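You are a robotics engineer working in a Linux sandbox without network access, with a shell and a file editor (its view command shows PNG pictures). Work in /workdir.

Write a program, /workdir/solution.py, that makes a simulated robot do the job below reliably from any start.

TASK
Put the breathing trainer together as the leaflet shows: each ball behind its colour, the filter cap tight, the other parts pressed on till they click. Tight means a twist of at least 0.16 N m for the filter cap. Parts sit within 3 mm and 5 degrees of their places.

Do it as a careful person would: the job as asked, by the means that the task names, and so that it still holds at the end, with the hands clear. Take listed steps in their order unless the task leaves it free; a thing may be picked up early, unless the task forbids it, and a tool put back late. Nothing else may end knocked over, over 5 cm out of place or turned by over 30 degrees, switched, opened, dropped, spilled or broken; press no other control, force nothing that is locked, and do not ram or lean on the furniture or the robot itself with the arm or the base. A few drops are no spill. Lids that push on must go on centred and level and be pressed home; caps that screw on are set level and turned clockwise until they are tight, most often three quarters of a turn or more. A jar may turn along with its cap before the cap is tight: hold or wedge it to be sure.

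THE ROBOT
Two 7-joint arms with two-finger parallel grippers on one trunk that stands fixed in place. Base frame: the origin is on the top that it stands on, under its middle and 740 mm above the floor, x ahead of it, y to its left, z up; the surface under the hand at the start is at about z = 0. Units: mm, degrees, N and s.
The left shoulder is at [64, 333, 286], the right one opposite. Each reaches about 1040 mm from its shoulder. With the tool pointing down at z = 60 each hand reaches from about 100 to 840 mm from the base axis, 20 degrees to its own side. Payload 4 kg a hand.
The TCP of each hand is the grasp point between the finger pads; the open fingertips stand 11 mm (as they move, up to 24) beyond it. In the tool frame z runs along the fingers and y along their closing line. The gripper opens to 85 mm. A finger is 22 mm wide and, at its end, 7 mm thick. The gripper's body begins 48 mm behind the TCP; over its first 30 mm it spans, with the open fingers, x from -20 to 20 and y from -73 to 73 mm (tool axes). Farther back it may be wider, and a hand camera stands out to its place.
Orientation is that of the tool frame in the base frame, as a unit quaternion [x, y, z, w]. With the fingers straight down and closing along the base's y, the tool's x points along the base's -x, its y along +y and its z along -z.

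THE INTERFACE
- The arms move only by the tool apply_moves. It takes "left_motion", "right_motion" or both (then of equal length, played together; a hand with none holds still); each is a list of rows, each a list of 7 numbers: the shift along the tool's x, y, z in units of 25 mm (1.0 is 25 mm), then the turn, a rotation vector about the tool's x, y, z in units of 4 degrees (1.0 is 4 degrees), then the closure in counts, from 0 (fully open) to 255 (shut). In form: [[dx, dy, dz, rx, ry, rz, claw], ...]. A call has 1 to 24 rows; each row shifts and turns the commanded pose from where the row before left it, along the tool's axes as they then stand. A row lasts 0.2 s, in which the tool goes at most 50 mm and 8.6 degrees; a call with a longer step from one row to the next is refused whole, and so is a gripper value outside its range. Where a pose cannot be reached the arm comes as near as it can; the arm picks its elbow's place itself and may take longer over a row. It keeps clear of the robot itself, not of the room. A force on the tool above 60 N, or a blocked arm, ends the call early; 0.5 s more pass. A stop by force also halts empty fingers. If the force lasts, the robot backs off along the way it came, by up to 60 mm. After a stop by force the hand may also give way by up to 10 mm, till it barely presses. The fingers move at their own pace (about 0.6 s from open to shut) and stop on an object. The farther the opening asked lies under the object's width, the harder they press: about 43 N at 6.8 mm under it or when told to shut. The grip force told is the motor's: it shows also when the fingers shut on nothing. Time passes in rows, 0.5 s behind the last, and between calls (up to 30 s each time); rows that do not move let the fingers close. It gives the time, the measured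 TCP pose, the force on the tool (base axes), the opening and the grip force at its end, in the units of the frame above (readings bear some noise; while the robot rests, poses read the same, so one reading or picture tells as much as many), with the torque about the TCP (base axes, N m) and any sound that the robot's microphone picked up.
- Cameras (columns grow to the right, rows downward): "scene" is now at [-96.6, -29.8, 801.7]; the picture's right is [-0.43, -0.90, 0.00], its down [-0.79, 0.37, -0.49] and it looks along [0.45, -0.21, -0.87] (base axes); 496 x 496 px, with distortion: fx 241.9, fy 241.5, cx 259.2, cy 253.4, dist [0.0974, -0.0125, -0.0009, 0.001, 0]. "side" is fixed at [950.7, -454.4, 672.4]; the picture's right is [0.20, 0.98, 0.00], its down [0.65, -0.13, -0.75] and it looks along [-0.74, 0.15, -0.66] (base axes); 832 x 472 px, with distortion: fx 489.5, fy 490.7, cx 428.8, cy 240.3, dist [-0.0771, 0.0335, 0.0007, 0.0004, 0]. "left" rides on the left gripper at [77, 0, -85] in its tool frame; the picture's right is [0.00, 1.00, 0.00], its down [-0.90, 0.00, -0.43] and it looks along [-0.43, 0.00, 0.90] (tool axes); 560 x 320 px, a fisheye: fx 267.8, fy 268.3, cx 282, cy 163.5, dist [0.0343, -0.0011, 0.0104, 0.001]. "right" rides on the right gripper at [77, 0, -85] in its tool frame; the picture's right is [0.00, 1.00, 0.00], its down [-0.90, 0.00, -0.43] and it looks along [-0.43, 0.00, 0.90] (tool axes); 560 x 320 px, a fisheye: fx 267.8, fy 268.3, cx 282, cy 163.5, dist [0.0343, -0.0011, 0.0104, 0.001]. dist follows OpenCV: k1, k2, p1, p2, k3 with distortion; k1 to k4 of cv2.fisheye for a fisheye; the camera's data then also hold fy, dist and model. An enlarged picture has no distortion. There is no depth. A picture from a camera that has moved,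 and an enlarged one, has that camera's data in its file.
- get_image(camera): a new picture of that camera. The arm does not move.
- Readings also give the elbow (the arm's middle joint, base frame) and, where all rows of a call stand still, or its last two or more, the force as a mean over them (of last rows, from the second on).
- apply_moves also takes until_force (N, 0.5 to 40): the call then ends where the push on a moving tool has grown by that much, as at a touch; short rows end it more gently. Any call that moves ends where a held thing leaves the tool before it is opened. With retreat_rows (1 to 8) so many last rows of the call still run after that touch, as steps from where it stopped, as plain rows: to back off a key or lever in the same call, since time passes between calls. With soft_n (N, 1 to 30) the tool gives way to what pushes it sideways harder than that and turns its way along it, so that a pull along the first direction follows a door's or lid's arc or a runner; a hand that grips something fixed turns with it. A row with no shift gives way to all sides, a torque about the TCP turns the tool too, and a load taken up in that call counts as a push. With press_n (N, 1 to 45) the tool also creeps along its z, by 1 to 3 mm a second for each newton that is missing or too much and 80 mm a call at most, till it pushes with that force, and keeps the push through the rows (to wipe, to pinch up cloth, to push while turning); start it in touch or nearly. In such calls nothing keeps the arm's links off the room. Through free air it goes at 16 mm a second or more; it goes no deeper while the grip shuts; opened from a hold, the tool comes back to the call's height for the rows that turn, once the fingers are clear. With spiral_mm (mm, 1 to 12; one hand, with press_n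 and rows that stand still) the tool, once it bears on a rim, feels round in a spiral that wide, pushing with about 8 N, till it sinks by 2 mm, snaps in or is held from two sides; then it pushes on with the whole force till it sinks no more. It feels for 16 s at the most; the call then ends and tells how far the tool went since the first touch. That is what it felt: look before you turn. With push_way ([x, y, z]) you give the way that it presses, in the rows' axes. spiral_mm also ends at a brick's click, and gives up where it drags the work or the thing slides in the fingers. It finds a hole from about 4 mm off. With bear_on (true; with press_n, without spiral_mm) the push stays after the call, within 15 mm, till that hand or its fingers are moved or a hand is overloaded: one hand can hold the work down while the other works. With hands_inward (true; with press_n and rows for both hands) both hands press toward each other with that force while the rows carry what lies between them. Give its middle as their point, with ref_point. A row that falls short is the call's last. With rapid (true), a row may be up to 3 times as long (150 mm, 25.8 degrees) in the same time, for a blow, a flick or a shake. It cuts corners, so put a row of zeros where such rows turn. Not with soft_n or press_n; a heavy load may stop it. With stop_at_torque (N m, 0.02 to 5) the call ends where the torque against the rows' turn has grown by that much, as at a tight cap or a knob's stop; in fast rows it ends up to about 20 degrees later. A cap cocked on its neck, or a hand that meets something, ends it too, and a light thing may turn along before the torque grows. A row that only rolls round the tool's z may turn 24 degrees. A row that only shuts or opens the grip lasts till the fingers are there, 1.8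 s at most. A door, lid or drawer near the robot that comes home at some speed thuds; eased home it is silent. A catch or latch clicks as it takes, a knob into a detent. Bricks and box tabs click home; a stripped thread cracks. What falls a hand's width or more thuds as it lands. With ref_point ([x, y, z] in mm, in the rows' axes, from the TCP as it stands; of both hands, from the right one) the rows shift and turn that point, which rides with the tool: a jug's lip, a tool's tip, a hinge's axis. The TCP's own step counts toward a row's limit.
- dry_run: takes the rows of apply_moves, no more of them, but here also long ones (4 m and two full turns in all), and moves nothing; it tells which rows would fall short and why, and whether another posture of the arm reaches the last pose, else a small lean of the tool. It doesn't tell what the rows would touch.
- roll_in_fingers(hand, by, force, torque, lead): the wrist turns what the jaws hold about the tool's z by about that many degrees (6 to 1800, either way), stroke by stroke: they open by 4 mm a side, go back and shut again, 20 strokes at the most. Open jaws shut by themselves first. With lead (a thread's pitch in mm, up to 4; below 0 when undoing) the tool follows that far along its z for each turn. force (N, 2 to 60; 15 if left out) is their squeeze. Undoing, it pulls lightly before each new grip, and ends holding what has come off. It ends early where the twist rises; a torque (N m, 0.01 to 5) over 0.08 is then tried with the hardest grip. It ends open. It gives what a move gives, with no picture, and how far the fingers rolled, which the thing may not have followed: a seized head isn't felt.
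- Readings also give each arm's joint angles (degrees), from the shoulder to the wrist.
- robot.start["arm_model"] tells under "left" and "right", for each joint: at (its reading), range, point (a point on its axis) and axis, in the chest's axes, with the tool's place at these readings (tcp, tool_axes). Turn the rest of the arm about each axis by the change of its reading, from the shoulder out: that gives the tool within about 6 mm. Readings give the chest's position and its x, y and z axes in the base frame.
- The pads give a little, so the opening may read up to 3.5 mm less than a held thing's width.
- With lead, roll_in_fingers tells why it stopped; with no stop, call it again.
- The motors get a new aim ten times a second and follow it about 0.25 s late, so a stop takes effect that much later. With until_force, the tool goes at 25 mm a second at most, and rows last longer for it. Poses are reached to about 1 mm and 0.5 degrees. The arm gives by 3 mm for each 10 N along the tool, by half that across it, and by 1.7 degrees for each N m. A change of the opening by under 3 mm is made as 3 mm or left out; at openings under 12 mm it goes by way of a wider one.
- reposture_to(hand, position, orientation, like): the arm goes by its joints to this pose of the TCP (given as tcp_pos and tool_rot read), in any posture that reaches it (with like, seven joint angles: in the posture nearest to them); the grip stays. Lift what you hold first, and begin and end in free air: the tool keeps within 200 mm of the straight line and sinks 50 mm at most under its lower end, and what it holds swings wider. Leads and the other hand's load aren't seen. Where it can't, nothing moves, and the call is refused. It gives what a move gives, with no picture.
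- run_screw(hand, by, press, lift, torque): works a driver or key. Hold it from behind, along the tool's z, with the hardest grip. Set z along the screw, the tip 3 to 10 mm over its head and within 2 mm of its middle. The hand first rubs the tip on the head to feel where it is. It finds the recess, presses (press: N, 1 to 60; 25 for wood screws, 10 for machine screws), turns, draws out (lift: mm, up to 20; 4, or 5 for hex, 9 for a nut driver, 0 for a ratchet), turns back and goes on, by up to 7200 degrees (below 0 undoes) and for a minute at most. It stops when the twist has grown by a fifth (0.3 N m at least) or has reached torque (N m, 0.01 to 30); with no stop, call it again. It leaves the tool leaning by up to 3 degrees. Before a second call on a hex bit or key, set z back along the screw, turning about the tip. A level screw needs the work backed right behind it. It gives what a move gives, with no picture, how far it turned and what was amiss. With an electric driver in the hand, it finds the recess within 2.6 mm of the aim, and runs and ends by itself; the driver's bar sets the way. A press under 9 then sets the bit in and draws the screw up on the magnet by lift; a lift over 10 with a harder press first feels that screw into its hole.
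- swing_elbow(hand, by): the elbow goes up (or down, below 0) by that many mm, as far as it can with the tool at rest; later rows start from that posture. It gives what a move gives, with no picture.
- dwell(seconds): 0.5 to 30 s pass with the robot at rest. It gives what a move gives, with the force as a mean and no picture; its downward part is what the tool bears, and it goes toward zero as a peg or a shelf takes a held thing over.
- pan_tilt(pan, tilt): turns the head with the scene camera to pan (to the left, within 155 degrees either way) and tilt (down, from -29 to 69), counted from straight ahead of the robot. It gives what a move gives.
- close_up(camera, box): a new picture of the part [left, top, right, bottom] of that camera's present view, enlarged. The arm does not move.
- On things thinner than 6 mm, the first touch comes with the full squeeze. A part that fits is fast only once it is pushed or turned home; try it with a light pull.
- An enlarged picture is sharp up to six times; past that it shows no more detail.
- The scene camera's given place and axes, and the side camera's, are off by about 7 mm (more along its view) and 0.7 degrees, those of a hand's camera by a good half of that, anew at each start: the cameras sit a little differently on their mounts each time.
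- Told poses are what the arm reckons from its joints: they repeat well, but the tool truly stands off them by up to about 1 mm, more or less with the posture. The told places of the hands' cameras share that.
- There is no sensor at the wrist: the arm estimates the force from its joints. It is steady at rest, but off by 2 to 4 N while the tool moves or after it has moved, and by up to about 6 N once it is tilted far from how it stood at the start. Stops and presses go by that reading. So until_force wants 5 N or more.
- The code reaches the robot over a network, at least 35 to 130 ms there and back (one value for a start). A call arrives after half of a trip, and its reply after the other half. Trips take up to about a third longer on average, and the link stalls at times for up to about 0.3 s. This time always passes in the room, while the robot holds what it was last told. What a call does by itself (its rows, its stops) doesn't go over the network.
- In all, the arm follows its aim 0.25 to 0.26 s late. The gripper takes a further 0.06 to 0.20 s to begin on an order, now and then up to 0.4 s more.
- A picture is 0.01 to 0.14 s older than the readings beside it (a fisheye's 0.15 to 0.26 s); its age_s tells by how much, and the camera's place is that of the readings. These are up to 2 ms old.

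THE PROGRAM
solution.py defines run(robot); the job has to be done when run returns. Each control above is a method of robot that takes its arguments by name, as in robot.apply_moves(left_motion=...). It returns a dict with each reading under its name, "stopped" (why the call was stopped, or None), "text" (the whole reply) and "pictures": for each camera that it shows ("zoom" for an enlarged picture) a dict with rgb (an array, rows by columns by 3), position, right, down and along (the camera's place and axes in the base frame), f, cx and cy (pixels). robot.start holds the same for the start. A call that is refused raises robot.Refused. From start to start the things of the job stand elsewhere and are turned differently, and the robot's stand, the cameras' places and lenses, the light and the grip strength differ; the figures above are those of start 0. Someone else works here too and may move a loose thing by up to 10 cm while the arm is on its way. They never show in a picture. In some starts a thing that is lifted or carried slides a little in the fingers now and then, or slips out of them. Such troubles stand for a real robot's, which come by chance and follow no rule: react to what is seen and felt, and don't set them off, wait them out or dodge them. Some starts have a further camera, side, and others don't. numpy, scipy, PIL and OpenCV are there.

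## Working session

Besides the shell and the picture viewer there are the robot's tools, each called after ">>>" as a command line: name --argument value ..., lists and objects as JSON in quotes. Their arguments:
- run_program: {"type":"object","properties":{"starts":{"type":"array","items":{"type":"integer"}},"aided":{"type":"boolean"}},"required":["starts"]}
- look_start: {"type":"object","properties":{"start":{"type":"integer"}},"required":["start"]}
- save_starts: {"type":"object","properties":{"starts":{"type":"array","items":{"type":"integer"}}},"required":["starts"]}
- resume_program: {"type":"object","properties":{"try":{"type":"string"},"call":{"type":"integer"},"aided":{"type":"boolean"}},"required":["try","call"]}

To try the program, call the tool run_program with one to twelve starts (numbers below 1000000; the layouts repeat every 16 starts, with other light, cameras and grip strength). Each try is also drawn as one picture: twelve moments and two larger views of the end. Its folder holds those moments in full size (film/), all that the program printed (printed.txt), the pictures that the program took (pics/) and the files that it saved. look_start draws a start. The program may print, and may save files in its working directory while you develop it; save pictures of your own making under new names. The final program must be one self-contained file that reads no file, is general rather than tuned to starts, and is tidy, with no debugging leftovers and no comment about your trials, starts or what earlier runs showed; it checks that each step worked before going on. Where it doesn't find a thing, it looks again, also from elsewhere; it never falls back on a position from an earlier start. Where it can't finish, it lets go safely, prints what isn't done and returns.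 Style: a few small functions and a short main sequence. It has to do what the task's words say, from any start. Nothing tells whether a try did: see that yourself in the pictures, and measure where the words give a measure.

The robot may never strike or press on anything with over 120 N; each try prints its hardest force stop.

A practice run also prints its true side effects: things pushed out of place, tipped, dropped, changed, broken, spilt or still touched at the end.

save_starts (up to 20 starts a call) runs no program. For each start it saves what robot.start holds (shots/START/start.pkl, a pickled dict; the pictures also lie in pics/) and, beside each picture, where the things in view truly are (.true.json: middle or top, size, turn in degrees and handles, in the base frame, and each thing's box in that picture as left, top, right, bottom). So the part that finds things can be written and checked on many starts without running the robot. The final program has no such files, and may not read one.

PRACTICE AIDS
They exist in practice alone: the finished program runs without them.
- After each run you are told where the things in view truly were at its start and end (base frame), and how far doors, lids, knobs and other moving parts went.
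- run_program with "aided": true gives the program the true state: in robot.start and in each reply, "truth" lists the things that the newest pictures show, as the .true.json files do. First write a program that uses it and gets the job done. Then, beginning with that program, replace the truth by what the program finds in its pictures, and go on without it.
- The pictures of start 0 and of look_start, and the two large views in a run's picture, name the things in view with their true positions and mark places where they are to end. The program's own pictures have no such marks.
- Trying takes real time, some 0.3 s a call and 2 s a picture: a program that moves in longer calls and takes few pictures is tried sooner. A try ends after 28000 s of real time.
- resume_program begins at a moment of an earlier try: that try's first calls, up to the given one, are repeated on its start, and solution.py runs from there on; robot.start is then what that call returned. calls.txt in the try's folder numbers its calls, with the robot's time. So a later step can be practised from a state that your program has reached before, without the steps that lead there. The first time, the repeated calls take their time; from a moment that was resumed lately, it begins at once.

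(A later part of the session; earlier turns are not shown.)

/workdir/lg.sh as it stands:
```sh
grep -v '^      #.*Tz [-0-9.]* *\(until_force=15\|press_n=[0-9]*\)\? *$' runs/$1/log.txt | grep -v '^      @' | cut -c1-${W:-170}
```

```bash
cd /workdir && W=175 sh lg.sh 019_start31 | grep -v "mount \[\|inhand\|conf base\|aim \[\|stop_at_torque" | sed -n '/== filter #/,$p' | head -150
```

```text
== filter #49 cpu 49
  plan filter H60 L5 -> H2 L5 cost 0.3
    #54 conf filter 0.66 q0.79 [ 371.2 -428.1    0. ] 0.0 err[ 1.2 -0.1 -0.1] tilt0
    #58 conf filter 0.43 q0.78 [ 371. -428.    0.] 0.0 err[ 1.   0.  -0.1] tilt0
      #62 t133.4 [ 372.1 -426.9  148.2] w 42.5 0.1 F [ 1.4  0.  -1.2] Tz -0.1 heard: thud
  DEV DROP
  aim None
    #72 cand filter LYING 0.88 [ 448.5 -286.6   11. ] -29 err[1.7 0.9 0. ] tilt90
  SEARCH ['filter']
  rescue filter at [ 442.7 -297.1   11. ] H61 L10 -> [ 442.7 -297.1   11. ] H140 L10 lying True
    #76 conf filter 0.66 q0.65 [ 447.9 -287.1   11. ] -27.6 err[1.4 0.3 0. ] tilt90
      #82 t166.2 [ 451.6 -304.9   27.9] w 21.5 54.7 F [-0.3 -1.3  0.8] Tz -0.03 until_force=6 stopped in row 1 (right hand): the force on the tool changed by as much as was as
    #89 cand filter 0.42 [ 444.2 -299.6    0. ] 0 err[4.2 1.4 0.9] tilt90
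    #89 cand filter LYING 0.79 [ 451.6 -308.6   11. ] -129 err[ 2.4 -0.1  0. ] tilt90
  SEARCH ['filter']
  rescue filter at [ 442.4 -301.1   11. ] H-39 L10 -> [ 442.4 -301.1   11. ] H140 L10 lying True
    #93 conf filter 0.85 q0.58 [ 451.2 -308.6   11. ] -129.0 err[ 1.9 -0.1  0. ] tilt90
      #100 t200.4 [ 451.4 -308.2   28.3] w 21.5 54.5 F [ 0.6 -1.9  1.8] Tz -0.03 until_force=6 stopped in row 1 (right hand): the force on the tool changed by as much as was a
    #107 cand filter 0.39 [ 447.3 -299.     0. ] 0 err[4.3 1.  0.9] tilt90
    #107 cand filter LYING 0.83 [ 435.3 -292.7   11. ] 52 err[1.7 0.  0. ] tilt90
  SEARCH ['filter']
  rescue filter at [ 444.7 -300.    11. ] H-38 L40 -> [ 441.9 -301.1   11.9] H-80 L-50 lying False
    #111 conf filter 0.86 q0.58 [ 434.3 -292.2   11. ] 49.9 err[0.4 0.1 0. ] tilt90
      #118 t233.3 [ 438.8 -284.5   36.2] w 21.8 53.8 F [-0.2 -2.4  5.6] Tz -0.21 until_force=6
    #124 cand filter 0.73 [ 442.8 -302.5    0. ] 0 err[ 1.8 -0.5 -0.1] tilt180
    #124 cand filter LYING 0.35 [ 439.8 -314.7   11. ] -174 err[-2.5 -0.9 -1. ] tilt180
  SEARCH ['filter']
  plan filter H-50 L5 -> H2 L5 cost 0.0
    #128 conf filter 0.95 q0.82 [ 442.2 -302.7    0. ] 0.0 err[ 1.2 -0.7 -0.1] tilt180
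    #132 conf filter 0.86 q0.75 [ 441.9 -302.3    0. ] 0.0 err[ 0.9 -0.3 -0.1] tilt180
== filter cap #141 cpu 64
  plan filter cap H-20 L5 -> H2 L5 cost 0.4
    #145 conf filter cap 0.93 q0.68 [ 265.7 -489.4    0. ] 0.0 err[ 0.7 -1.4  0. ] tilt0
    #149 conf filter cap 0.96 q0.71 [ 265. -489.    0.] 0.0 err[-0. -1.  0.] tilt0
      #152 t281.9 [ 267.  -490.6  142.1] w 38.9 54.4 F [ 1.2 -0.7  0.7] Tz -0.11 right hand out of reach, approached as far as the arm can: row 3 (row 3: joint 4 at its end (1
      #153 t283.1 [ 267.4 -490.2  142. ] w 59.6 0.1 F [ 1.6 -0.6  0.9] Tz -0.25 heard: thud
  DEV DROP
  aim None
    #163 cand filter cap 0.55 [ 348.6 -522.8    0. ] 0 err[-5.4 -6.8  0. ] tilt180
    #163 cand filter cap LYING 0.33 [ 356.6 -505.2   19.4] -21 err[-5.1 -9.8 -2.6] tilt180
  SEARCH ['filter cap']
  plan filter cap H-20 L5 -> H2 L5 cost 0.5
    #167 conf filter cap 0.58 q0.35 [ 346.  -514.6    0. ] 0.0 err[-8.   1.4  0. ] tilt180
  plan filter cap H-30 L5 -> H2 L5 cost 0.2
    #171 conf filter cap 0.62 q0.39 [ 348.7 -512.5    0. ] 0.0 err[-5.3  3.5  0. ] tilt180
    #175 conf filter cap 0.61 q0.35 [ 341.2 -513.5    0. ] 0.0 err[-12.8   2.5   0. ] tilt180
  plan filter cap H130 L5 -> H2 L5 cost 3.5
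    #181 conf filter cap 0.12 q0.27 [ 348.6 -511.3    0. ] 0.0 err[-5.4  4.7  0. ] tilt180
    #181 cand filter cap 0.53 [ 362.5 -527.1    0. ] 0 err[  8.5 -11.1   0. ] tilt180
  plan filter cap H-160 L0 -> H-38 L0 cost 0.3
    #186 conf filter cap 0.23 q0.31 [ 364.7 -518.8    0. ] 0.0 err[10.7 -2.8  0. ] tilt180
    #186 cand filter cap 0.58 [ 362.8 -509.1    0. ] 0 err[8.8 6.9 0. ] tilt180
  plan filter cap H-60 L5 -> H2 L5 cost 0.6
    #190 conf filter cap 0.38 q0.34 [ 354.3 -512.6    0. ] 0.0 err[0.3 3.4 0. ] tilt180
  plan filter cap H170 L5 -> H2 L5 cost 2.1
    #194 conf filter cap 0.42 q0.34 [ 361.8 -516.3    0. ] 0.0 err[ 7.8 -0.3  0. ] tilt180
  plan filter cap H0 L5 -> H2 L5 cost 1.2
    #199 conf filter cap 0.08 q0.32 [ 365.5 -519.2    0. ] 0.0 err[11.5 -3.2  0. ] tilt180
    #199 cand filter cap 0.60 [ 345.8 -516.1    0. ] 0 err[-8.2 -0.1  0. ] tilt180
  plan filter cap H-30 L5 -> H2 L5 cost 0.2
    #203 conf filter cap 0.63 q0.36 [ 344.8 -513.9    0. ] 0.0 err[-9.2  2.1  0. ] tilt180
    #207 conf filter cap 0.60 q0.43 [ 341.  -512.9    0. ] 0.0 err[-13.    3.1   0. ] tilt180
  plan filter cap H130 L5 -> H2 L5 cost 3.3
    #213 conf filter cap 0.15 q0.27 [ 349.  -512.1    0. ] 0.0 err[-5.   3.9  0. ] tilt180
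    #213 cand filter cap 0.54 [ 362.6 -527.2    0. ] 0 err[  8.6 -11.2   0. ] tilt180
  plan filter cap H40 L0 -> H-38 L0 cost 1.2
    #217 conf filter cap 0.25 q0.36 [ 361.8 -526.5    0. ] 0.0 err[  7.8 -10.5   0. ] tilt180
    #217 cand filter cap 0.54 [ 348.1 -520.1    0. ] 0 err[-5.9 -4.1  0. ] tilt180
  plan filter cap H-150 L-5 -> H112 L-5 cost 5.0
    #222 conf filter cap 0.21 q0.30 [ 352.1 -516.7    0. ] 0.0 err[-1.9 -0.7  0. ] tilt180
    #222 cand filter cap 0.60 [ 362.7 -509.3    0. ] 0 err[8.7 6.7 0. ] tilt180
  plan filter cap H110 L0 -> H22 L0 cost 2.1
    #227 conf filter cap 0.17 q0.36 [ 356.6 -512.7    0. ] 0.0 err[2.6 3.3 0. ] tilt180
    #227 cand filter cap 0.56 [ 359.2 -528.2    0. ] 0 err[  5.2 -12.2   0. ] tilt180
  STUCK I cannot get hold of the filter cap
== tube #229 cpu 70
  plan tube H40 L5 -> H22 L5 cost 0.0
    #233 conf tube 0.88 q0.77 [ 228.1 -161.     0. ] 0.0 err[ 1.1  1.  -0.5] tilt0
    #237 conf tube 0.95 q0.66 [ 227.6 -161.4    0. ] 0.0 err[ 0.6  0.6 -0.5] tilt0
      #241 t411.4 [ 230.3 -159.8  209.8] w 52.2 0.1 F [ 0.3 -1.  -1.1] Tz -0.18 heard: thud
  DEV DROP
  aim None
    #251 cand tube 0.96 [ 253.  -139.7    0. ] 0 err[ 1.   1.3 -0.5] tilt0
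    #251 cand tube LYING 0.58 [  48.7 -142.    16. ] 92 err[-41.9  -2.9 -37. ] tilt0
  SEARCH ['tube']
  plan tube H40 L5 -> H22 L5 cost 0.0
    #255 conf tube 0.90 q0.77 [ 252.8 -140.     0. ] 0.0 err[ 0.8  1.  -0.5] tilt0
    #259 conf tube 0.94 q0.69 [ 252.3 -140.1    0. ] 0.0 err[ 0.3  0.9 -0.5] tilt0
      #263 t443.4 [ 254.  -140.3  209.8] w 52.5 0.0 F [ 0.2 -2.1 -0.9] Tz -0.09 heard: thud
  DEV DROP
  aim None
    #273 cand tube 0.44 [ 170.4 -143.6    0. ] 0 err[27.4 -6.6 -0.5] tilt0
    #273 cand tube LYING 0.65 [  53.8 -142.6   16. ] 93 err[-36.7  -3.1 -37. ] tilt0
    #277 cand tube 0.41 [ 408.7 -435.4    0. ] 0 err[ 265.7 -298.4   -0.5] tilt0
    #277 cand tube LYING 0.47 [ 447.7 -514.6   16. ] -153 err[ 280.7 -331.   -37. ] tilt0
    #281 cand tube 0.56 [ 168.6 -151.3    0. ] 0 err[ 25.6 -14.3  -0.5] tilt0
    #281 cand tube LYING 0.59 [  54.1 -148.5   16. ] 94 err[-36.5  -7.9 -37. ] tilt0
    #285 cand tube 0.36 [ 164.5 -379.4    0. ] 0 err[  21.5 -242.4   -0.5] tilt0
    #285 cand tube LYING 0.41 [ 399.6 -517.8   16. ] 161 err[ 273.8 -331.2  -37. ] tilt0
    #289 cand tube LYING 0.98 [302.3   2.3  16. ] -51 err[0.5 2.2 0. ] tilt90
  SEARCH ['tube']
  plan tube H70 L5 -> H22 L5 cost 0.6
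    #293 conf tube 0.73 q0.65 [ 143.7 -136.1    0. ] 0.0 err[ 0.7  0.9 -0.5] tilt0
    #297 conf tube 0.68 q0.69 [ 143.4 -136.3    0. ] 0.0 err[ 0.4  0.7 -0.5] tilt0
      #307 t539.7 [ 266.  -248.7  118.6] w 31.4 54.7 F [-4.7 -3.5 32.6] Tz 0.14 press_n=35 heard: snap
== tube #309 cpu 119
  rescue tube at [261.5 -30.8  16. ] H39 L10 -> [ 252.3 -140.1   16. ] H160 L10 lying True
    #313 conf tube 0.98 q0.78 [303.    1.6  16. ] -51.0 err[1.2 1.5 0. ] tilt90
      #314 t549.7 [236.7 -51.1  80.5] w 48.5 0.3 F [ 0.1 -1.1  1.6] Tz -0.08 stops so far: 1, the hardest at 66 N stopped in row 1 (right hand): the force on the tool passed i
      #315 t550.9 [237.3 -50.9  79.7] w 48.1 0.3 F [ 0.4 -1.6  0.6] Tz -0.11 until_force=15 stops so far: 1, the hardest at 66 N stopped in row 1 (right hand): the force on th
      #316 t551.8 [236.3 -50.8 149.3] w 48.1 0.0 F [-1.  -1.1 -0.8] Tz -0.08 stops so far: 1, the hardest at 66 N
  rescue tube at [262.2 -31.5  16. ] H39 L10 -> [ 252.3 -140.1   16. ] H160 L10 lying True
      #317 t554.2 [236.  -51.6 190.7] w 48.1 0.0 F [-0.6 -1.  -2.3] Tz -0.14 stops so far: 1, the hardest at 66 N
      #318 t555.5 [236.7 -53.1  96.1] w 48.1 0.1 F [-0.2 -2.  -0.9] Tz -0.23 stops so far: 1, the hardest at 66 N
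      #319 t556.3 [236.7 -53.1  96.5] w 48.1 0.1 F [-0.2 -2.  -1. ] Tz -0.23 stops so far: 1, the hardest at 66 N
    #320 conf tube 0.98 q0.78 [302.8   1.5  16. ] -50.9 err[1.1 1.4 0. ] tilt90
      #321 t557.2 [239.3 -48.1  77.6] w 49.2 6.1 F [ 2.8 -1.2 36.2] Tz -0.33 stops so far: 1, the hardest at 66 N
      #322 t558.3 [242.4 -44.8  75.5] w 48.1 0.1 F [ 0.4 -0.9 -1.5] Tz -0.1 until_force=15 stops so far: 1, the hardest at 66 N stopped in row 1 (right hand): the force on the
      #323 t559.3 [241.3 -44.6 146.8] w 48.1 0.0 F [ 0.3 -0.9 -1.2] Tz -0.2 stops so far: 1, the hardest at 66 N
  rescue tube at [262.1 -31.6  16. ] H39 L10 -> [ 252.3 -140.1   16. ] H160 L10 lying True
      #324 t561.9 [236.8 -51.8 189.5] w 48.1 0.1 F [ 0.1 -1.4 -0.5] Tz -0.17 stops so far: 1, the hardest at 66 N
      #325 t563.2 [235.2 -53.3  96.6] w 48.1 0.0 F [ 0.1 -0.9 -0.9] Tz -0.03 stops so far: 1, the hardest at 66 N
      #326 t564.0 [235.2 -53.2  97. ] w 48.1 0.2 F [ 0.1 -0.8 -1.1] Tz -0.03 stops so far: 1, the hardest at 66 N
    #327 conf tube 0.98 q0.80 [303.    1.4  16. ] -51.0 err[1.2 1.4 0. ] tilt90
      #328 t565.0 [235.9 -52.9  80.6] w 48.1 0.1 F [ 0.2 -1.2  1.5] Tz -0.22 stops so far: 2, the hardest at 67 N stopped in row 1 (right hand): the force on the tool passed i
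      #329 t566.2 [236.6 -51.9  79.9] w 48.5 0.3 F [ 0.3 -1.   2.4] Tz -0.23 until_force=15 stops so far: 2, the hardest at 67 N stopped in row 1 (right hand): the force on th
      #330 t567.2 [235.4 -51.6 149.5] w 48.1 0.1 F [ 0.1 -1.2 -0.5] Tz -0.15 stops so far: 2, the hardest at 67 N
  rescue tube at [262.2 -31.6  16. ] H39 L10 -> [ 252.3 -140.1   16. ] H160 L10 lying True
      #331 t569.6 [237.1 -52.2 190.3] w 48.1 0.1 F [ 0.  -1.9 -1.3] Tz -0.12 stops so far: 2, the hardest at 67 N
      #332 t570.9 [235.7 -53.6  96.9] w 48.1 0.1 F [ 0.  -1.1 -0.1] Tz -0.15 stops so far: 2, the hardest at 67 N
      #333 t571.7 [235.7 -53.5  97.3] w 48.1 0.2 F [ 0.1 -1.  -0.2] Tz -0.15 stops so far: 2, the hardest at 67 N
    #334 conf tube 0.95 q0.77 [302.9   1.7  16. ] -50.9 err[1.1 1.7 0. ] tilt90
      #335 t572.7 [235.8 -52.1  80.5] w 48.1 0.5 F [ 1.1 -1.3  0.7] Tz -0.18 stops so far: 3, the hardest at 67 N stopped in row 1 (right hand): the force on the tool passed i
      #336 t573.9 [237.  -51.4  80. ] w 48.5 0.5 F [1.1 0.1 1.4] Tz -0.19 until_force=15 stops so far: 3, the hardest at 67 N stopped in row 1 (right hand): the force on the t
      #337 t574.8 [235.3 -51.8 149.7] w 48.1 0.1 F [-1.3 -1.6 -1.8] Tz -0.26 stops so far: 3, the hardest at 67 N
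  rescue tube at [262.1 -31.3  16. ] H39 L10 -> [ 252.3 -140.1   16. ] H160 L10 lying True
      #338 t577.3 [237.3 -52.  189.5] w 48.1 0.0 F [ 0.7 -1.5 -1.1] Tz -0.19 stops so far: 3, the hardest at 67 N
      #339 t578.4 [235.8 -52.7  97.2] w 48.1 0.0 F [-0.5 -1.2  0.4] Tz -0.08 stops so far: 3, the hardest at 67 N
      #340 t579.2 [236.  -52.8  97.7] w 48.1 0.0 F [-0.5 -1.2  0.1] Tz -0.19 stops so far: 3, the hardest at 67 N
    #341 conf tube 0.94 q0.74 [302.8   1.5  16. ] -50.9 err[1.1 1.4 0. ] tilt90
      #342 t580.3 [236.6 -52.2  80.8] w 48.5 0.1 F [ 0.1 -1.6  0.2] Tz -0.17 stops so far: 4, the hardest at 78 N stopped in row 1 (right hand): the force on the tool passed i
      #343 t581.5 [237.4 -52.3  79.9] w 48.1 0.4 F [ 0.  -1.5 -0.1] Tz -0.05 until_force=15 stops so far: 4, the hardest at 78 N stopped in row 1 (right hand): the force on th
      #344 t582.4 [236.5 -51.8 150.5] w 48.1 0.2 F [-0.6 -0.4 -2.4] Tz -0.09 stops so far: 4, the hardest at 78 N
  rescue tube at [262.1 -31.6  16. ] H39 L10 -> [ 252.3 -140.1   16. ] H160 L10 lying True
      #345 t584.8 [236.1 -52.2 189.4] w 48.1 0.0 F [ 0.3 -0.5  0.1] Tz -0.05 stops so far: 4, the hardest at 78 N
      #346 t586.0 [235.9 -53.8  97.4] w 48.1 0.2 F [ 0.5 -1.4 -0.7] Tz -0.26 stops so far: 4, the hardest at 78 N
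      #347 t586.8 [235.5 -53.7  97.9] w 48.1 0.0 F [ 0.  -1.3 -0.8] Tz -0.19 stops so far: 4, the hardest at 78 N
    #348 conf tube 0.98 q0.76 [303.1   1.7  16. ] -50.9 err[1.3 1.6 0. ] tilt90
      #349 t587.7 [241.1 -46.9  77.3] w 49.2 7.3 F [ 3.3 -0.9 38.3] Tz -0.21 stops so far: 4, the hardest at 78 N
      #350 t588.9 [243.2 -43.4  75.5] w 48.1 0.1 F [-0.5 -1.7 -2.3] Tz -0.1 until_force=15 stops so far: 4, the hardest at 78 N stopped in row 1 (right hand): the force on the
```

```bash
cd /workdir && f(){ grep -v "mount \[\|inhand\|conf \|aim \|stop_at_torque\|^      [@#]\|plan " runs/$1/log.txt | awk '/cand/{ for(i=1;i<=NF;i++) if($i ~ /^0\.[0-9][0-9]$/){ if($i<0.62) next; break } } {print}' | cut -c1-130 | uniq -c -w 26 | sed 's/^ *1 //'; }; f 019_start31 | sed -n '/== red ball/,$p'; echo; echo; f 019_start36 | sed -n '/== filter #/,$p'
```

```text
== red ball #481 cpu 156
  ball inside True
== yellow ball #501 cpu 157
  ball inside True
== green ball #521 cpu 157
  DEV DROP
  UNTWIST
  TRAVEL MISS [-65.  -76.9 439.6] [ 69.5  88.4 376.2] H150 L9 J[ 51  18 -99  82  24 108  36]
  UNTWIST
  STUCK I cannot find the green ball
== pipe #623 cpu 160
  DEV DROP
    #650 cand pipe LYING 0.89 [ 320.8 -446.     9.5] 100 err[ 1.5  0.9 -0.5] tilt90
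  SEARCH ['pipe']
  rescue pipe at [ 372.5 -437.1    9.5] H10 L40 -> [ 443.4 -299.9   52.5] H100 L-50 lying False
    #672 cand pipe 0.82 [ 442.5 -298.5    0. ] 0 err[ 0.5  1.5 -0.5] tilt180
    #672 cand pipe LYING 0.65 [ 484.5 -540.9    9.5] -104 err[  -8.4 -228.1  -43.5] tilt180
  SEARCH ['pipe']
== bridge #691 cpu 185
  DEV DROP
    #737 cand bridge 0.69 [ 489.7 -513.8    0. ] -62 
  SEARCH ['bridge']
      3   PRESS_TOP
  STUCK the bridge does not click
== connector #803 cpu 195
    #815 cand connector LYING 0.83 [ 381.8 -513.8   11.5] 70 err[ 0.3 -1.2 -0.5] tilt90
  SEARCH ['connector']
  rescue connector at [ 405.3 -522.2   11.5] H-20 L40 -> [ 531.7 -459.2   25. ] H80 L-50 lying False
    #833 cand connector 0.87 [ 531.8 -458.5    0. ] 0 err[ 0.8 -0.5  0. ] tilt0
  SEARCH ['connector']
  DEV DROP
    #856 cand connector LYING 0.70 [ 365.  -480.6   11.5] 39 err[ 1.7 -1.1  0.5] tilt90
  SEARCH ['connector']
  rescue connector at [ 380.7 -500.1   11.5] H-51 L10 -> [ 531.7 -459.2   11.5] H-80 L10 lying True
  rescue connector at [ 379.3 -499.8   11.5] H129 L-50 -> [ 371.4 -439.1   25. ] H20 L40 lying False
  TRAVEL MISS [ 393.5 -517.2  263.1] [ 452.5 -531.7  376.2] H-30 L9 J[-52  52 -34  61   2 118 148]
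  UNTWIST
    #875 cand connector LYING 0.89 [ 458.1 -406.2   11.5] 39 err[ 1.7 -0.7 -0.5] tilt90
  SEARCH ['connector']
  rescue connector at [ 473.7 -425.7   11.5] H-51 L40 -> [ 531.7 -459.2   25. ] H80 L-50 lying False
    #893 cand connector 0.86 [ 532.1 -459.     0. ] 0 err[ 1.1 -0.   0. ] tilt0
  SEARCH ['connector']
    #911 cand base 0.62 [ 314.4 -292.4    0. ] 161 err[ 1.4  0.6 -0. ] tilt0
  FIND_BASE
  TRAVEL MISS [ 270.6 -245.   181.5] [ 268.6 -247.1  139.6] H72 L0 J[-16   1 -38 133   1  46  49]
  UNTWIST
  TRAVEL MISS [ 270.3 -245.9  170.6] [ 268.6 -247.1  139.6] H72 L0 J[ 15   1  -7 135   0  44  50]
    #923 cand base 0.63 [ 314.4 -292.7    0. ] 161 err[ 1.4  0.3 -0. ] tilt0
  FIND_BASE
  TRAVEL MISS [ 269.2 -248.2  170.3] [ 268.4 -248.   140.2] H72 L0 J[ 13   2  -8 134   0  45  50]
  UNTWIST
  TRAVEL MISS [ 268.7 -247.4  170.2] [ 268.4 -248.   140.2] H72 L0 J[ 11   1 -10 135   0  44  50]
    #935 cand base 0.64 [ 315.4 -292.9    0. ] 161 err[2.4 0.1 0. ] tilt0
  FIND_BASE
  TRAVEL MISS [ 268.9 -248.9  171.3] [ 269.3 -248.7  140.4] H72 L0 J[  9   2 -12 134   1  45  50]
  UNTWIST
  TRAVEL MISS [ 268.9 -248.1  171.2] [ 269.3 -248.7  140.4] H72 L0 J[ 13   2  -8 134   0  45  50]
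    #947 cand base 0.63 [ 315.5 -292.8    0. ] 161 err[2.5 0.2 0. ] tilt0
  FIND_BASE
  TRAVEL MISS [ 269.4 -249.1  171.3] [ 269.5 -248.8  140.5] H72 L0 J[ 11   2 -10 134   0  45  51]
  UNTWIST
  TRAVEL MISS [ 269.5 -248.1  171.4] [ 269.5 -248.8  140.5] H72 L0 J[ 10   2 -11 134   0  45  50]
    #959 cand base 0.68 [ 314.4 -291.8    0. ] -19 err[ 1.4  1.2 -0. ] tilt0
  FIND_BASE
    #967 cand base 0.63 [ 315.3 -292.6    0. ] 161 err[2.3 0.4 0. ] tilt0
  FIND_BASE
  TRAVEL MISS [ 268.9 -248.2  171.3] [ 269.2 -248.4  140.4] H72 L0 J[  6   2 -15 134   0  45  51]
  UNTWIST
  TRAVEL MISS [ 269.4 -247.8  171.6] [ 269.2 -248.4  140.4] H72 L0 J[ 10   2 -11 134   0  45  50]
    #979 cand base 0.71 [ 314.2 -291.8    0. ] 161 err[ 1.2  0.2 -0. ] tilt0
  FIND_BASE
  TRAVEL MISS [ 268.4 -245.9  171.5] [ 267.6 -247.7  140.5] H72 L0 J[  9   2 -12 134   0  45  50]
  UNTWIST
  TRAVEL MISS [ 267.9 -246.5  171.2] [ 267.6 -247.7  140.5] H72 L0 J[ 11   2 -10 134  -1  45  51]
    #991 cand base 0.65 [ 315.6 -292.4    0. ] 161 err[ 2.6 -0.4  0. ] tilt0
  FIND_BASE
  STUCK I cannot line up the connector
== mouthpiece #998 cpu 314
  DEV DROP
  TRAVEL MISS [  4.3 -64.7 439.8] [ -74.4 -149.8  376.2] H-165 L9 J[ 52   0 -55  83   5 103  44]
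  UNTWIST
  TRAVEL MISS [ -38.1 -110.4  490.6] [241.    2.4 376.2] H0 L9 J[ 85  -3 -32  76   4 113  41]
  UNTWIST
    #1074 cand mouthpiece LYING 0.90 [ 300.6 -534.6   14.1] 115 err[ 0.3 -1.4  0.1] tilt83
  SEARCH ['mouthpiece']
      5   rescue mouthpiece at [ 316.3 -527.4   14.1] H25 L40 -> [ 531.7 -459.2   17.3] H80 L-50 lying False
    #1130 cand mouthpiece LYING 0.79 [ 520.3 -464.1   14.1] 158 err[ 0.8 -2.1  1.1] tilt84
  SEARCH ['mouthpiece']
  rescue mouthpiece at [ 526.8 -448.1   14.1] H-112 L10 -> [ 531.7 -459.2   14.1] H80 L10 lying True
    #1147 cand mouthpiece 0.97 [ 544.5 -439.6    0. ] 0 err[ 1.5 -0.6  0.2] tilt0
  SEARCH ['mouthpiece']
  TRAVEL MISS [ 270.4 -246.3  193.2] [ 270.  -246.7  180.1] H71 L0 J[ 18  -2  -3 132   0  50  50]
  UNTWIST
  TRAVEL MISS [ 270.9 -246.1  193.2] [ 270.  -246.7  180.1] H71 L0 J[ 16  -1  -6 132   0  50  50]
  TRAVEL MISS [ 413.9 -266.5  362.9] [ 414.8 -264.9  376.2] H15 L9 J[11 13  1 82  0 94  5]
  UNTWIST
    #1172 cand base 0.66 [ 315.1 -291.7    0. ] 161 err[ 1.1  0.3 -0. ] tilt0
  FIND_BASE
  TRAVEL MISS [ 270.1 -245.1  193.5] [ 269.8 -245.5  179.7] H71 L0 J[ 14  -1  -8 132   0  50  49]
  UNTWIST
  TRAVEL MISS [ 269.9 -245.4  193.3] [ 269.8 -245.5  179.7] H71 L0 J[ 12  -2  -9 132   0  50  50]
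  TRAVEL MISS [ 413.  -265.4  362.5] [ 414.1 -264.9  376.2] H15 L9 J[ 8 13 -3 82  1 94  4]
  UNTWIST
    #1187 cand base 0.65 [ 316.7 -291.8    0. ] 161 err[ 2.7  0.2 -0. ] tilt0
  FIND_BASE
  TRAVEL MISS [ 272.2 -245.   193.1] [ 271.6 -245.4  179.5] H71 L0 J[ 10  -1 -11 132   0  50  50]
  UNTWIST
  TRAVEL MISS [ 272.  -244.2  193.1] [ 271.6 -245.4  179.5] H71 L0 J[ 12  -1 -10 132   0  50  50]
  TRAVEL MISS [ 415.3 -265.2  363.7] [ 414.9 -264.7  376.2] H15 L9 J[11 13  0 81  1 95  4]
  UNTWIST
    #1202 cand base 0.67 [ 316.7 -291.2    0. ] 161 err[ 2.7  0.8 -0. ] tilt0
  FIND_BASE
  TRAVEL MISS [ 272.1 -243.7  193.4] [ 271.5 -244.7  179.4] H71 L0 J[ 13  -1  -8 131   0  50  50]
  UNTWIST
  TRAVEL MISS [ 272.4 -244.1  193.5] [ 271.5 -244.7  179.4] H71 L0 J[ 12  -1 -10 131   0  50  50]
    #1214 cand base 0.65 [ 316.3 -291.4    0. ] 161 err[2.3 0.6 0. ] tilt0
  FIND_BASE
  TRAVEL MISS [ 272.  -245.   193.2] [ 271.1 -245.   179.4] H71 L0 J[ 10  -1 -11 132   0  50  50]
  UNTWIST
  TRAVEL MISS [ 272.  -244.4  193.1] [ 271.1 -245.   179.4] H71 L0 J[  9  -1 -12 132  -1  50  50]
  TRAVEL MISS [ 413.1 -265.5  362.6] [ 414.5 -265.2  376.2] H15 L9 J[11 13  0 82  1 94  4]
  UNTWIST
    #1229 cand base 0.66 [ 315.8 -290.8    0. ] 160 err[ 0.8  0.2 -0. ] tilt0
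  FIND_BASE
  TRAVEL MISS [ 271.  -244.5  193.2] [ 271.  -244.5  179.4] H71 L0 J[ 14  -1  -8 132   0  50  50]
  UNTWIST
  TRAVEL MISS [ 271.7 -244.2  193.2] [ 271.  -244.5  179.4] H71 L0 J[ 12  -1 -10 131   0  50  50]
    #1241 cand base 0.64 [ 315.8 -290.8    0. ] 160 err[ 0.8  0.2 -0. ] tilt0
  FIND_BASE
  TRAVEL MISS [ 271.3 -243.8  193.3] [ 271.2 -244.3  179.2] H71 L0 J[ 10  -1 -11 132   0  50  50]
  UNTWIST
  TRAVEL MISS [ 271.9 -243.6  193.5] [ 271.2 -244.3  179.2] H71 L0 J[  9  -1 -12 131   0  50  50]
    #1253 cand base 0.66 [ 318.2 -291.     0. ] 160 err[3.2 0.  0. ] tilt0
  FIND_BASE
  TRAVEL MISS [ 273.8 -244.5  193.1] [ 273.3 -244.5  179.1] H71 L0 J[  7  -1 -14 131  -1  50  50]
  UNTWIST
  TRAVEL MISS [ 273.1 -244.1  193.4] [ 273.3 -244.5  179.1] H71 L0 J[ 11  -1 -11 131   0  50  50]
    #1265 cand base 0.81 [ 316.8 -290.7    0. ] -20 err[1.8 0.3 0. ] tilt0
  FIND_BASE
  STUCK I cannot line up the mouthpiece
== dust cap #1272 cpu 541
    #1280 cand dust cap 0.83 [ 444.1 -586.2    0. ] 0 err[ 1.1 -1.2 -0.5] tilt0
    #1280 cand dust cap LYING 0.63 [ 453.  -586.4   12. ] -92 err[ 2.5 -1.2  4. ] tilt0
  SEARCH ['dust cap']
  DEV DROP
  SEARCH ['dust cap']
  rescue dust cap at [ 360.1 -645.7   12. ] H-91 L40 -> [ 444.  -585.1    7.5] H-140 L-50 lying False
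    #1326 cand dust cap LYING 0.76 [ 437.2 -595.3   12. ] 137 err[ 1.3 -0.8  0. ] tilt90
  SEARCH ['dust cap']
  rescue dust cap at [ 442.3 -589.8   12. ] H-133 L-50 -> [ 442.3 -589.8    7.5] H40 L40 lying False
    #1344 cand dust cap 0.87 [ 444.9 -591.     0. ] 0 err[ 0.9 -1.  -0.5] tilt0
  SEARCH ['dust cap']
  STUCK the dust cap does not go on
END clicks 2 cpu 550.627877834


== filter #44 cpu 50
  DEV DROP
    #76 cand filter LYING 0.70 [433.8 201.5  11. ] -14 err[-1.   0.9  0. ] tilt90
  SEARCH ['filter']
  rescue filter at [431.  189.9  11. ] H76 L10 -> [431.  189.9  11. ] H-120 L10 lying True
    #93 cand filter LYING 0.85 [439.7 201.4  11. ] -31 err[-0.4  1.2  0. ] tilt90
  SEARCH ['filter']
  rescue filter at [433.6 191.2  11. ] H59 L10 -> [432.1 190.1  11. ] H-120 L10 lying True
    #110 cand filter LYING 0.85 [432.3 204.9  11. ] -30 err[0.3 0.6 0. ] tilt90
  SEARCH ['filter']
  rescue filter at [426.3 194.6  11. ] H-120 L40 -> [426.3 194.6  11.9] H-120 L-50 lying False
    #127 cand filter 0.81 [426.6 194.8   0. ] 0 err[ 0.6  0.8 -0.1] tilt180
  SEARCH ['filter']
    #140 cand filter 0.81 [461.1 285.3   0. ] 0 err[ 1.1  0.3 -0.1] tilt180
  SEARCH ['filter']
== filter cap #157 cpu 79
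  DEV DROP
  SEARCH ['filter cap']
  rescue filter cap at [ 10.6 103.   19.4] H114 L10 -> [460.7 285.6  19.4] H-120 L10 lying True
  TRAVEL MISS [  9.3 103.4 114.9] [  9.8 104.9  96.5] H114 L10 J[ 51  36 -86 145  64  51  60]
  UNTWIST
  TRAVEL MISS [  9.7 105.  124.4] [  9.8 104.9  96.5] H114 L10 J[ 84   7 -30 145  27  24 107]
  rescue filter cap at [ 10.6 103.   19.4] H114 L10 -> [460.7 285.6  19.4] H-120 L10 lying True
  TRAVEL MISS [  9.8 104.5 122.5] [  9.8 104.9  96.5] H114 L10 J[ 77   8 -38 145  32  25 102]
  UNTWIST
  TRAVEL MISS [ 10.5 105.2 118.9] [  9.8 104.9  96.5] H114 L10 J[ 62  14 -58 145  45  29  87]
  rescue filter cap at [ 10.6 103.   19.4] H114 L10 -> [460.7 285.6  19.4] H-120 L10 lying True
  TRAVEL MISS [  9.3 103.8 114. ] [  9.8 104.9  96.5] H114 L10 J[ 51  35 -86 145  64  51  60]
  UNTWIST
  TRAVEL MISS [  9.4 104.  118.7] [  9.8 104.9  96.5] H114 L10 J[ 62  14 -57 145  44  29  88]
  rescue filter cap at [ 10.6 103.   19.4] H114 L10 -> [460.7 285.6  19.4] H-120 L10 lying True
  TRAVEL MISS [  9.3 104.  117.2] [  9.8 104.9  96.5] H114 L10 J[ 50  34 -87 145  64  50  60]
  UNTWIST
  TRAVEL MISS [  9.1 104.9 125.1] [  9.8 104.9  96.5] H114 L10 J[ 80   7 -34 145  28  25 106]
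  rescue filter cap at [ 10.6 103.   19.4] H114 L10 -> [460.7 285.6  19.4] H-120 L10 lying True
  TRAVEL MISS [ 10.3 104.9 122.2] [  9.8 104.9  96.5] H114 L10 J[ 68  10 -49 145  37  26  96]
  UNTWIST
  TRAVEL MISS [ 10.1 105.8 119.5] [  9.8 104.9  96.5] H114 L10 J[ 59  15 -62 145  46  30  85]
  rescue filter cap at [ 10.6 103.   19.4] H114 L10 -> [460.7 285.6  19.4] H-120 L10 lying True
  TRAVEL MISS [  9.7 103.9 114.1] [  9.8 104.9  96.5] H114 L10 J[ 51  36 -86 145  64  51  60]
  UNTWIST
  TRAVEL MISS [  9.2 105.3 124.4] [  9.8 104.9  96.5] H114 L10 J[ 83   7 -31 145  27  25 107]
  rescue filter cap at [ 10.6 103.   19.4] H114 L10 -> [460.7 285.6  19.4] H-120 L10 lying True
  TRAVEL MISS [ 10.  105.2 122.1] [  9.8 104.9  96.5] H114 L10 J[ 72  10 -45 145  35  26  98]
  UNTWIST
  TRAVEL MISS [ 10.2 104.3 119.3] [  9.8 104.9  96.5] H114 L10 J[ 60  15 -61 145  47  30  85]
  rescue filter cap at [ 10.6 103.   19.4] H114 L10 -> [460.7 285.6  19.4] H-120 L10 lying True
  TRAVEL MISS [  9.7 104.7 116. ] [  9.8 104.9  96.5] H114 L10 J[ 51  34 -86 145  63  50  60]
  UNTWIST
  TRAVEL MISS [  9.9 105.2 124.6] [  9.8 104.9  96.5] H114 L10 J[ 80   7 -34 145  28  25 107]
  rescue filter cap at [ 10.6 103.   19.4] H114 L10 -> [460.7 285.6  19.4] H-120 L10 lying True
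  TRAVEL MISS [  9.9 105.  121.8] [  9.8 104.9  96.5] H114 L10 J[ 71  10 -46 145  36  26  97]
  UNTWIST
  TRAVEL MISS [  9.8 104.6 119.1] [  9.8 104.9  96.5] H114 L10 J[ 57  17 -65 145  49  31  82]
  rescue filter cap at [ 10.6 103.   19.4] H114 L10 -> [460.7 285.6  19.4] H-120 L10 lying True
  TRAVEL MISS [  9.8 104.  113.9] [  9.8 104.9  96.5] H114 L10 J[ 52  36 -86 145  64  51  59]
  UNTWIST
  TRAVEL MISS [  9.7 104.6 119.4] [  9.8 104.9  96.5] H114 L10 J[ 60  15 -60 145  46  30  86]
  rescue filter cap at [ 10.6 103.   19.4] H114 L10 -> [460.7 285.6  19.4] H-120 L10 lying True
  TRAVEL MISS [  9.1 103.9 115.4] [  9.8 104.9  96.5] H114 L10 J[ 51  35 -86 145  64  50  59]
  UNTWIST
  TRAVEL MISS [  9.5 105.3 119.9] [  9.8 104.9  96.5] H114 L10 J[ 58  16 -63 145  47  30  84]
  rescue filter cap at [ 10.6 103.   19.4] H114 L10 -> [460.7 285.6  19.4] H-120 L10 lying True
  TRAVEL MISS [  9.3 103.3 115.6] [  9.8 104.9  96.5] H114 L10 J[ 51  35 -86 145  64  51  59]
  UNTWIST
  TRAVEL MISS [ 10.1 105.4 119.7] [  9.8 104.9  96.5] H114 L10 J[ 64  13 -54 145  41  28  91]
  STUCK I cannot get hold of the filter cap
== tube #266 cpu 97
  DEV DROP
    #289 cand tube LYING 0.64 [518.5 345.6  16. ] -100 err[0.8 0.1 0. ] tilt90
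    #310 cand tube LYING 0.79 [411.4 361.6  16. ] 81 err[-2.6 -1.2  0. ] tilt90
  SEARCH ['tube']
  DEV DROP
    #336 cand tube LYING 0.90 [362.7 444.7  16. ] 110 err[0.2 0.3 0. ] tilt90
  SEARCH ['tube']
  rescue tube at [463.4 353.8  16. ] H-9 L40 -> [463.4 353.8  52.5] H100 L-50 lying False
  TRAVEL MISS [509.6 347.  231.4] [465.3 342.6 118.3] H100 L-50 J[  4  54  10  49   0 117  13]
  TRAVEL MISS [510.2 347.4 239.1] [535.4 353.8 383.8] H0 L4 J[  3  53   5  48   3 118  11]
  UNTWIST
    #353 cand tube LYING 0.98 [410.7 363.9  16. ] 81 err[-0.5  1.3  0. ] tilt90
  SEARCH ['tube']
  rescue tube at [462.5 355.3  16. ] H-9 L40 -> [465.  355.4  52.5] H100 L-50 lying False
  TRAVEL MISS [507.  347.7 240.1] [467.  344.2 118.3] H100 L-50 J[  6  53  12  49  -1 118  15]
  UNTWIST
    #374 cand tube 0.86 [463.7 356.2   0. ] 0 err[-1.3  1.2 -0.5] tilt0
  SEARCH ['tube']
== tube #393 cpu 181
  rescue tube at [412.2 462.3  16. ] H-160 L10 -> [460.7 285.6  16. ] H-120 L10 lying True
    #413 cand tube LYING 0.93 [480.6 335.3  16. ] -30 err[-0.7  1.8  0. ] tilt90
  SEARCH ['tube']
  rescue tube at [454.3 289.8  16. ] H-120 L40 -> [465.  355.4  52.5] H100 L-50 lying False
    #433 cand tube 0.84 [462.7 359.1   0. ] 0 err[-1.3  1.1 -0.5] tilt180
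  SEARCH ['tube']
== tube #452 cpu 200
== red ball #471 cpu 200
  ball inside True
== yellow ball #491 cpu 201
  ball inside True
== green ball #511 cpu 201
  DEV DROP
  TRAVEL MISS [330.7 -56.1 378.8] [ 69.5 -88.4 376.2] H-150 L9 J[ 45  26 -16  61   5  98  43]
  UNTWIST
  TRAVEL MISS [349.5 -61.7 380.8] [ 69.5 -88.4 376.2] H-150 L9 J[ 44  25 -16  62   7  94  44]
  TRAVEL MISS [548.7 307.6 428. ] [546.1 332.3 376.2] H-60 L9 J[ 19  26  18  52   5 102  60]
  UNTWIST
  TRAVEL MISS [311.7 -61.6 381.8] [ 119.7 -141.3  383.8] H-105 L4 J[ 42  26 -18  61   0  98  -5]
  UNTWIST
  TRAVEL MISS [337.5 -45.9 387.7] [ 119.7 -141.3  383.8] H-105 L4 J[ 45  26 -17  59   8 100  -4]
  TRAVEL MISS [336.8 -46.1 387.3] [442.3 499.7 376.2] H-60 L9 J[ 45  26 -17  59   8 100  -4]
  UNTWIST
      2   TRAVEL MISS [337.1 -46.  387.3] [442.3 499.7 376.2] H-60 L9 J[ 45  26 -17  59   8 100  -4]
  UNTWIST
  TRAVEL MISS [337.1 -46.  387.3] [493.7 614.3 383.8] H0 L4 J[ 45  26 -17  59   8 100  -4]
  STUCK I cannot find the green ball
== pipe #619 cpu 204
  TRAVEL MISS [191.3 131.7 188. ] [174.5 114.5 171.5] H-30 L20 J[ 85  16  36 119  -8  67 -10]
  UNTWIST
  DEV DROP
    #644 cand pipe LYING 0.94 [148.2 133.4   9.5] -126 err[-0.4  1.1 -0.5] tilt90
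  SEARCH ['pipe']
  rescue pipe at [105.6 164.1   9.5] H-36 L-50 -> [168.2 118.2  52.5] H0 L40 lying False
  TRAVEL MISS [ 24.1 183.8 390.7] [ 66.3 192.4  96.5] H-36 L-50 J[-172  -15    1  122   31  110 -138]
  UNTWIST
  TRAVEL MISS [ 20.9 181.5 389.2] [ 66.3 192.4  96.5] H-36 L-50 J[-174  -16   -3  124   32  108 -137]
  rescue pipe at [105.6 164.1   9.5] H-36 L-50 -> [168.2 118.2  52.5] H0 L40 lying False
  TRAVEL MISS [ 21.3 181.9 390.3] [ 66.3 192.4  96.5] H-36 L-50 J[-174  -16   -2  123   32  109 -137]
  UNTWIST
  TRAVEL MISS [ 23.  180.9 389.3] [ 66.3 192.4  96.5] H-36 L-50 J[-176  -16   -4  124   32  108 -136]
  rescue pipe at [105.6 164.1   9.5] H-36 L-50 -> [168.2 118.2  52.5] H0 L40 lying False
  TRAVEL MISS [ 23.9 181.3 389.3] [ 66.3 192.4  96.5] H-36 L-50 J[-176  -16   -4  124   32  108 -136]
  UNTWIST
  TRAVEL MISS [ 22.  181.3 391.9] [ 66.3 192.4  96.5] H-36 L-50 J[-173  -16   -3  123   32  109 -136]
  rescue pipe at [105.6 164.1   9.5] H-36 L-50 -> [168.2 118.2  52.5] H0 L40 lying False
  TRAVEL MISS [ 21.8 181.4 391.9] [ 66.3 192.4  96.5] H-36 L-50 J[-173  -16   -3  123   32  109 -136]
  UNTWIST
  TRAVEL MISS [ 23.  181.9 389.7] [ 66.3 192.4  96.5] H-36 L-50 J[-174  -16   -3  124   32  109 -137]
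  rescue pipe at [105.6 164.1   9.5] H-36 L-50 -> [168.2 118.2  52.5] H0 L40 lying False
  TRAVEL MISS [ 22.6 182.  389.7] [ 66.3 192.4  96.5] H-36 L-50 J[-174  -16   -3  124   32  109 -137]
  UNTWIST
  TRAVEL MISS [ 23.  181.4 388.6] [ 66.3 192.4  96.5] H-36 L-50 J[-174  -15   -3  124   32  109 -137]
  rescue pipe at [105.6 164.1   9.5] H-36 L-50 -> [168.2 118.2  52.5] H0 L40 lying False
  TRAVEL MISS [ 24.1 182.1 390.8] [ 66.3 192.4  96.5] H-36 L-50 J[-174  -15   -3  123   32  109 -138]
  UNTWIST
  TRAVEL MISS [ 22.6 181.2 389.6] [ 66.3 192.4  96.5] H-36 L-50 J[-174  -15   -3  124   32  109 -137]
  rescue pipe at [105.6 164.1   9.5] H-36 L-50 -> [168.2 118.2  52.5] H0 L40 lying False
  TRAVEL MISS [ 23.4 181.7 390.3] [ 66.3 192.4  96.5] H-36 L-50 J[-174  -16   -3  124   32  109 -137]
  UNTWIST
  TRAVEL MISS [ 22.3 181.7 389.8] [ 66.3 192.4  96.5] H-36 L-50 J[-174  -15   -3  124   32  109 -138]
  rescue pipe at [105.6 164.1   9.5] H-36 L-50 -> [168.2 118.2  52.5] H0 L40 lying False
  TRAVEL MISS [ 23.2 181.8 390.7] [ 66.3 192.4  96.5] H-36 L-50 J[-174  -15   -3  124   32  109 -137]
  UNTWIST
  TRAVEL MISS [ 22.6 181.  388.6] [ 66.3 192.4  96.5] H-36 L-50 J[-174  -15   -3  124   32  108 -137]
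  rescue pipe at [105.6 164.1   9.5] H-36 L-50 -> [168.2 118.2  52.5] H0 L40 lying False
  TRAVEL MISS [ 23.6 181.8 390.3] [ 66.3 192.4  96.5] H-36 L-50 J[-174  -16   -3  124   32  109 -137]
  UNTWIST
  TRAVEL MISS [ 23.2 181.3 388.5] [ 66.3 192.4  96.5] H-36 L-50 J[-175  -16   -4  124   32  108 -137]
  rescue pipe at [105.6 164.1   9.5] H-36 L-50 -> [168.2 118.2  52.5] H0 L40 lying False
  TRAVEL MISS [ 23.1 181.2 389.5] [ 66.3 192.4  96.5] H-36 L-50 J[-175  -16   -4  124   32  108 -136]
  UNTWIST
  TRAVEL MISS [ 23.3 181.1 388.8] [ 66.3 192.4  96.5] H-36 L-50 J[-174  -16   -3  124   32  109 -137]
  rescue pipe at [105.6 164.1   9.5] H-36 L-50 -> [168.2 118.2  52.5] H0 L40 lying False
  TRAVEL MISS [ 22.9 181.1 389.8] [ 66.3 192.4  96.5] H-36 L-50 J[-174  -16   -3  124   32  109 -137]
  UNTWIST
  TRAVEL MISS [ 22.7 179.7 388.8] [ 66.3 192.4  96.5] H-36 L-50 J[-174  -15   -2  124   32  108 -137]
  rescue pipe at [105.6 164.1   9.5] H-36 L-50 -> [168.2 118.2  52.5] H0 L40 lying False
  TRAVEL MISS [ 22.5 179.9 390.3] [ 66.3 192.4  96.5] H-36 L-50 J[-174  -15   -2  123   32  109 -137]
  UNTWIST
  TRAVEL MISS [ 23.8 180.6 389.1] [ 66.3 192.4  96.5] H-36 L-50 J[-174  -16   -2  124   32  109 -137]
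  STUCK I cannot get hold of the pipe
== bridge #720 cpu 249
  DEV DROP
    #760 cand bridge 0.64 [215.4 142.5   0. ] 50 
  TRAVEL MISS [ 13.5  47.  379.1] [480.   36.7 383.8] H-75 L4 J[ 26  16 -98  94  20  93  47]
  UNTWIST
  TRAVEL MISS [438.1 503.  379.3] [442.3 499.7 376.2] H-60 L9 J[-8 15 14 77  5 90 82]
  UNTWIST
  TRAVEL MISS [311.2 -49.9 379.8] [ 119.7 -141.3  383.8] H-105 L4 J[ 40  23 -25  66   8  94  28]
  UNTWIST
  TRAVEL MISS [321.9 -52.6 380.3] [ 119.7 -141.3  383.8] H-105 L4 J[ 40  22 -25  67  10  92  28]
  TRAVEL MISS [517.9 591.  453.9] [493.7 614.3 383.8] H0 L4 J[-26  34   3  33   4 113  33]
  UNTWIST
  STUCK I cannot find the bridge
== connector #833 cpu 272
    #838 cand connector 0.85 [107.6 119.2   0. ] 0 
  DEV DROP
    #860 cand connector LYING 0.88 [100.9 110.2  11.5] -73 
  SEARCH ['connector']
  rescue connector at [ 77.  102.8  11.5] H17 L10 -> [550.1 544.2  11.5] H-80 L10 lying True
      5   rescue connector at [ 78.2 101.4  11.5] H18 L10 -> [550.1 544.2  11.5] H-80 L10 lying True
  rescue connector at [ 77.9 101.3  11.5] H18 L10 -> [550.1 544.2  11.5] H-80 L10 lying True
      5   rescue connector at [ 78.1 101.4  11.5] H18 L10 -> [550.1 544.2  11.5] H-80 L10 lying True
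  STUCK I cannot get hold of the connector
== mouthpiece #946 cpu 323
  DEV DROP
  TRAVEL MISS [ 94.6 237.4 208.1] [173.9 304.6 182.4] H-18 L30 J[  39   76 -150  139   23  105 -132]
  UNTWIST
  TRAVEL MISS [219.1 -91.6 390.2] [480.   36.7 383.8] H-75 L4 J[ 51  27 -40  62  22 102  37]
  UNTWIST
  TRAVEL MISS [313.2 -62.3 378.6] [ 119.7 -141.3  383.8] H-105 L4 J[55 25  5 61 -9 99  2]
  UNTWIST
  TRAVEL MISS [337.7 -46.8 383.5] [ 119.7 -141.3  383.8] H-105 L4 J[ 57  25   6  60  -1 100   3]
  TRAVEL MISS [337.6 -46.9 383.6] [493.7 614.3 383.8] H0 L4 J[ 57  25   6  60  -1 100   3]
  UNTWIST
  TRAVEL MISS [337.6 -46.8 383.6] [493.7 614.3 383.8] H0 L4 J[ 57  25   6  60  -1 100   3]
  STUCK I cannot find the mouthpiece
== dust cap #1057 cpu 500
  TRAVEL MISS [337.3 -46.7 383.9] [-45.7 218.8  99.3] H-140 L25 J[ 57  25   6  60  -1 100   4]
  UNTWIST
      2   TRAVEL MISS [337.3 -46.7 383.9] [-45.7 218.8  99.3] H-140 L25 J[ 57  25   6  60  -1 100   4]
  UNTWIST
      2   TRAVEL MISS [337.3 -46.7 383.9] [-47.2 222.   99.3] H-170 L25 J[ 57  25   6  60  -1 100   4]
  UNTWIST
      2   TRAVEL MISS [337.3 -46.7 383.9] [-43.9 217.3  99.3] H-120 L25 J[ 57  25   6  60  -1 100   4]
  UNTWIST
      2   TRAVEL MISS [337.3 -46.7 383.9] [-47.3 223.1  99.3] H-180 L25 J[ 57  25   6  60  -1 100   4]
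  UNTWIST
      2   TRAVEL MISS [337.3 -46.7 383.9] [-43.9 217.3  99.3] H-120 L25 J[ 57  25   6  60  -1 100   4]
  UNTWIST
      2   TRAVEL MISS [337.3 -46.7 383.9] [-47.3 223.1  99.3] H-180 L25 J[ 57  25   6  60  -1 100   4]
  UNTWIST
      2   TRAVEL MISS [337.3 -46.7 383.9] [-43.9 217.3  99.3] H-120 L25 J[ 57  25   6  60  -1 100   4]
  UNTWIST
      2   TRAVEL MISS [337.3 -46.7 383.9] [-48.  225.9  99.2] H160 L30 J[ 57  25   6  60  -1 100   4]
  UNTWIST
      2   TRAVEL MISS [337.3 -46.7 383.9] [-39.4 216.5  99.3] H-80 L25 J[ 57  25   6  60  -1 100   4]
  UNTWIST
      2   TRAVEL MISS [337.3 -46.7 383.9] [-34.7 216.1  98.9] H-50 L35 J[ 57  25   6  60  -1 100   4]
  UNTWIST
      2   TRAVEL MISS [337.3 -46.7 383.9] [-48.  225.9  99.2] H160 L30 J[ 57  25   6  60  -1 100   4]
  UNTWIST
  TRAVEL MISS [337.3 -46.7 383.9] [-43.9 217.3  99.3] H-120 L25 J[ 57  25   6  60  -1 100   4]
  STUCK I cannot get hold of the dust cap
END clicks 3 cpu 500.571939705
```

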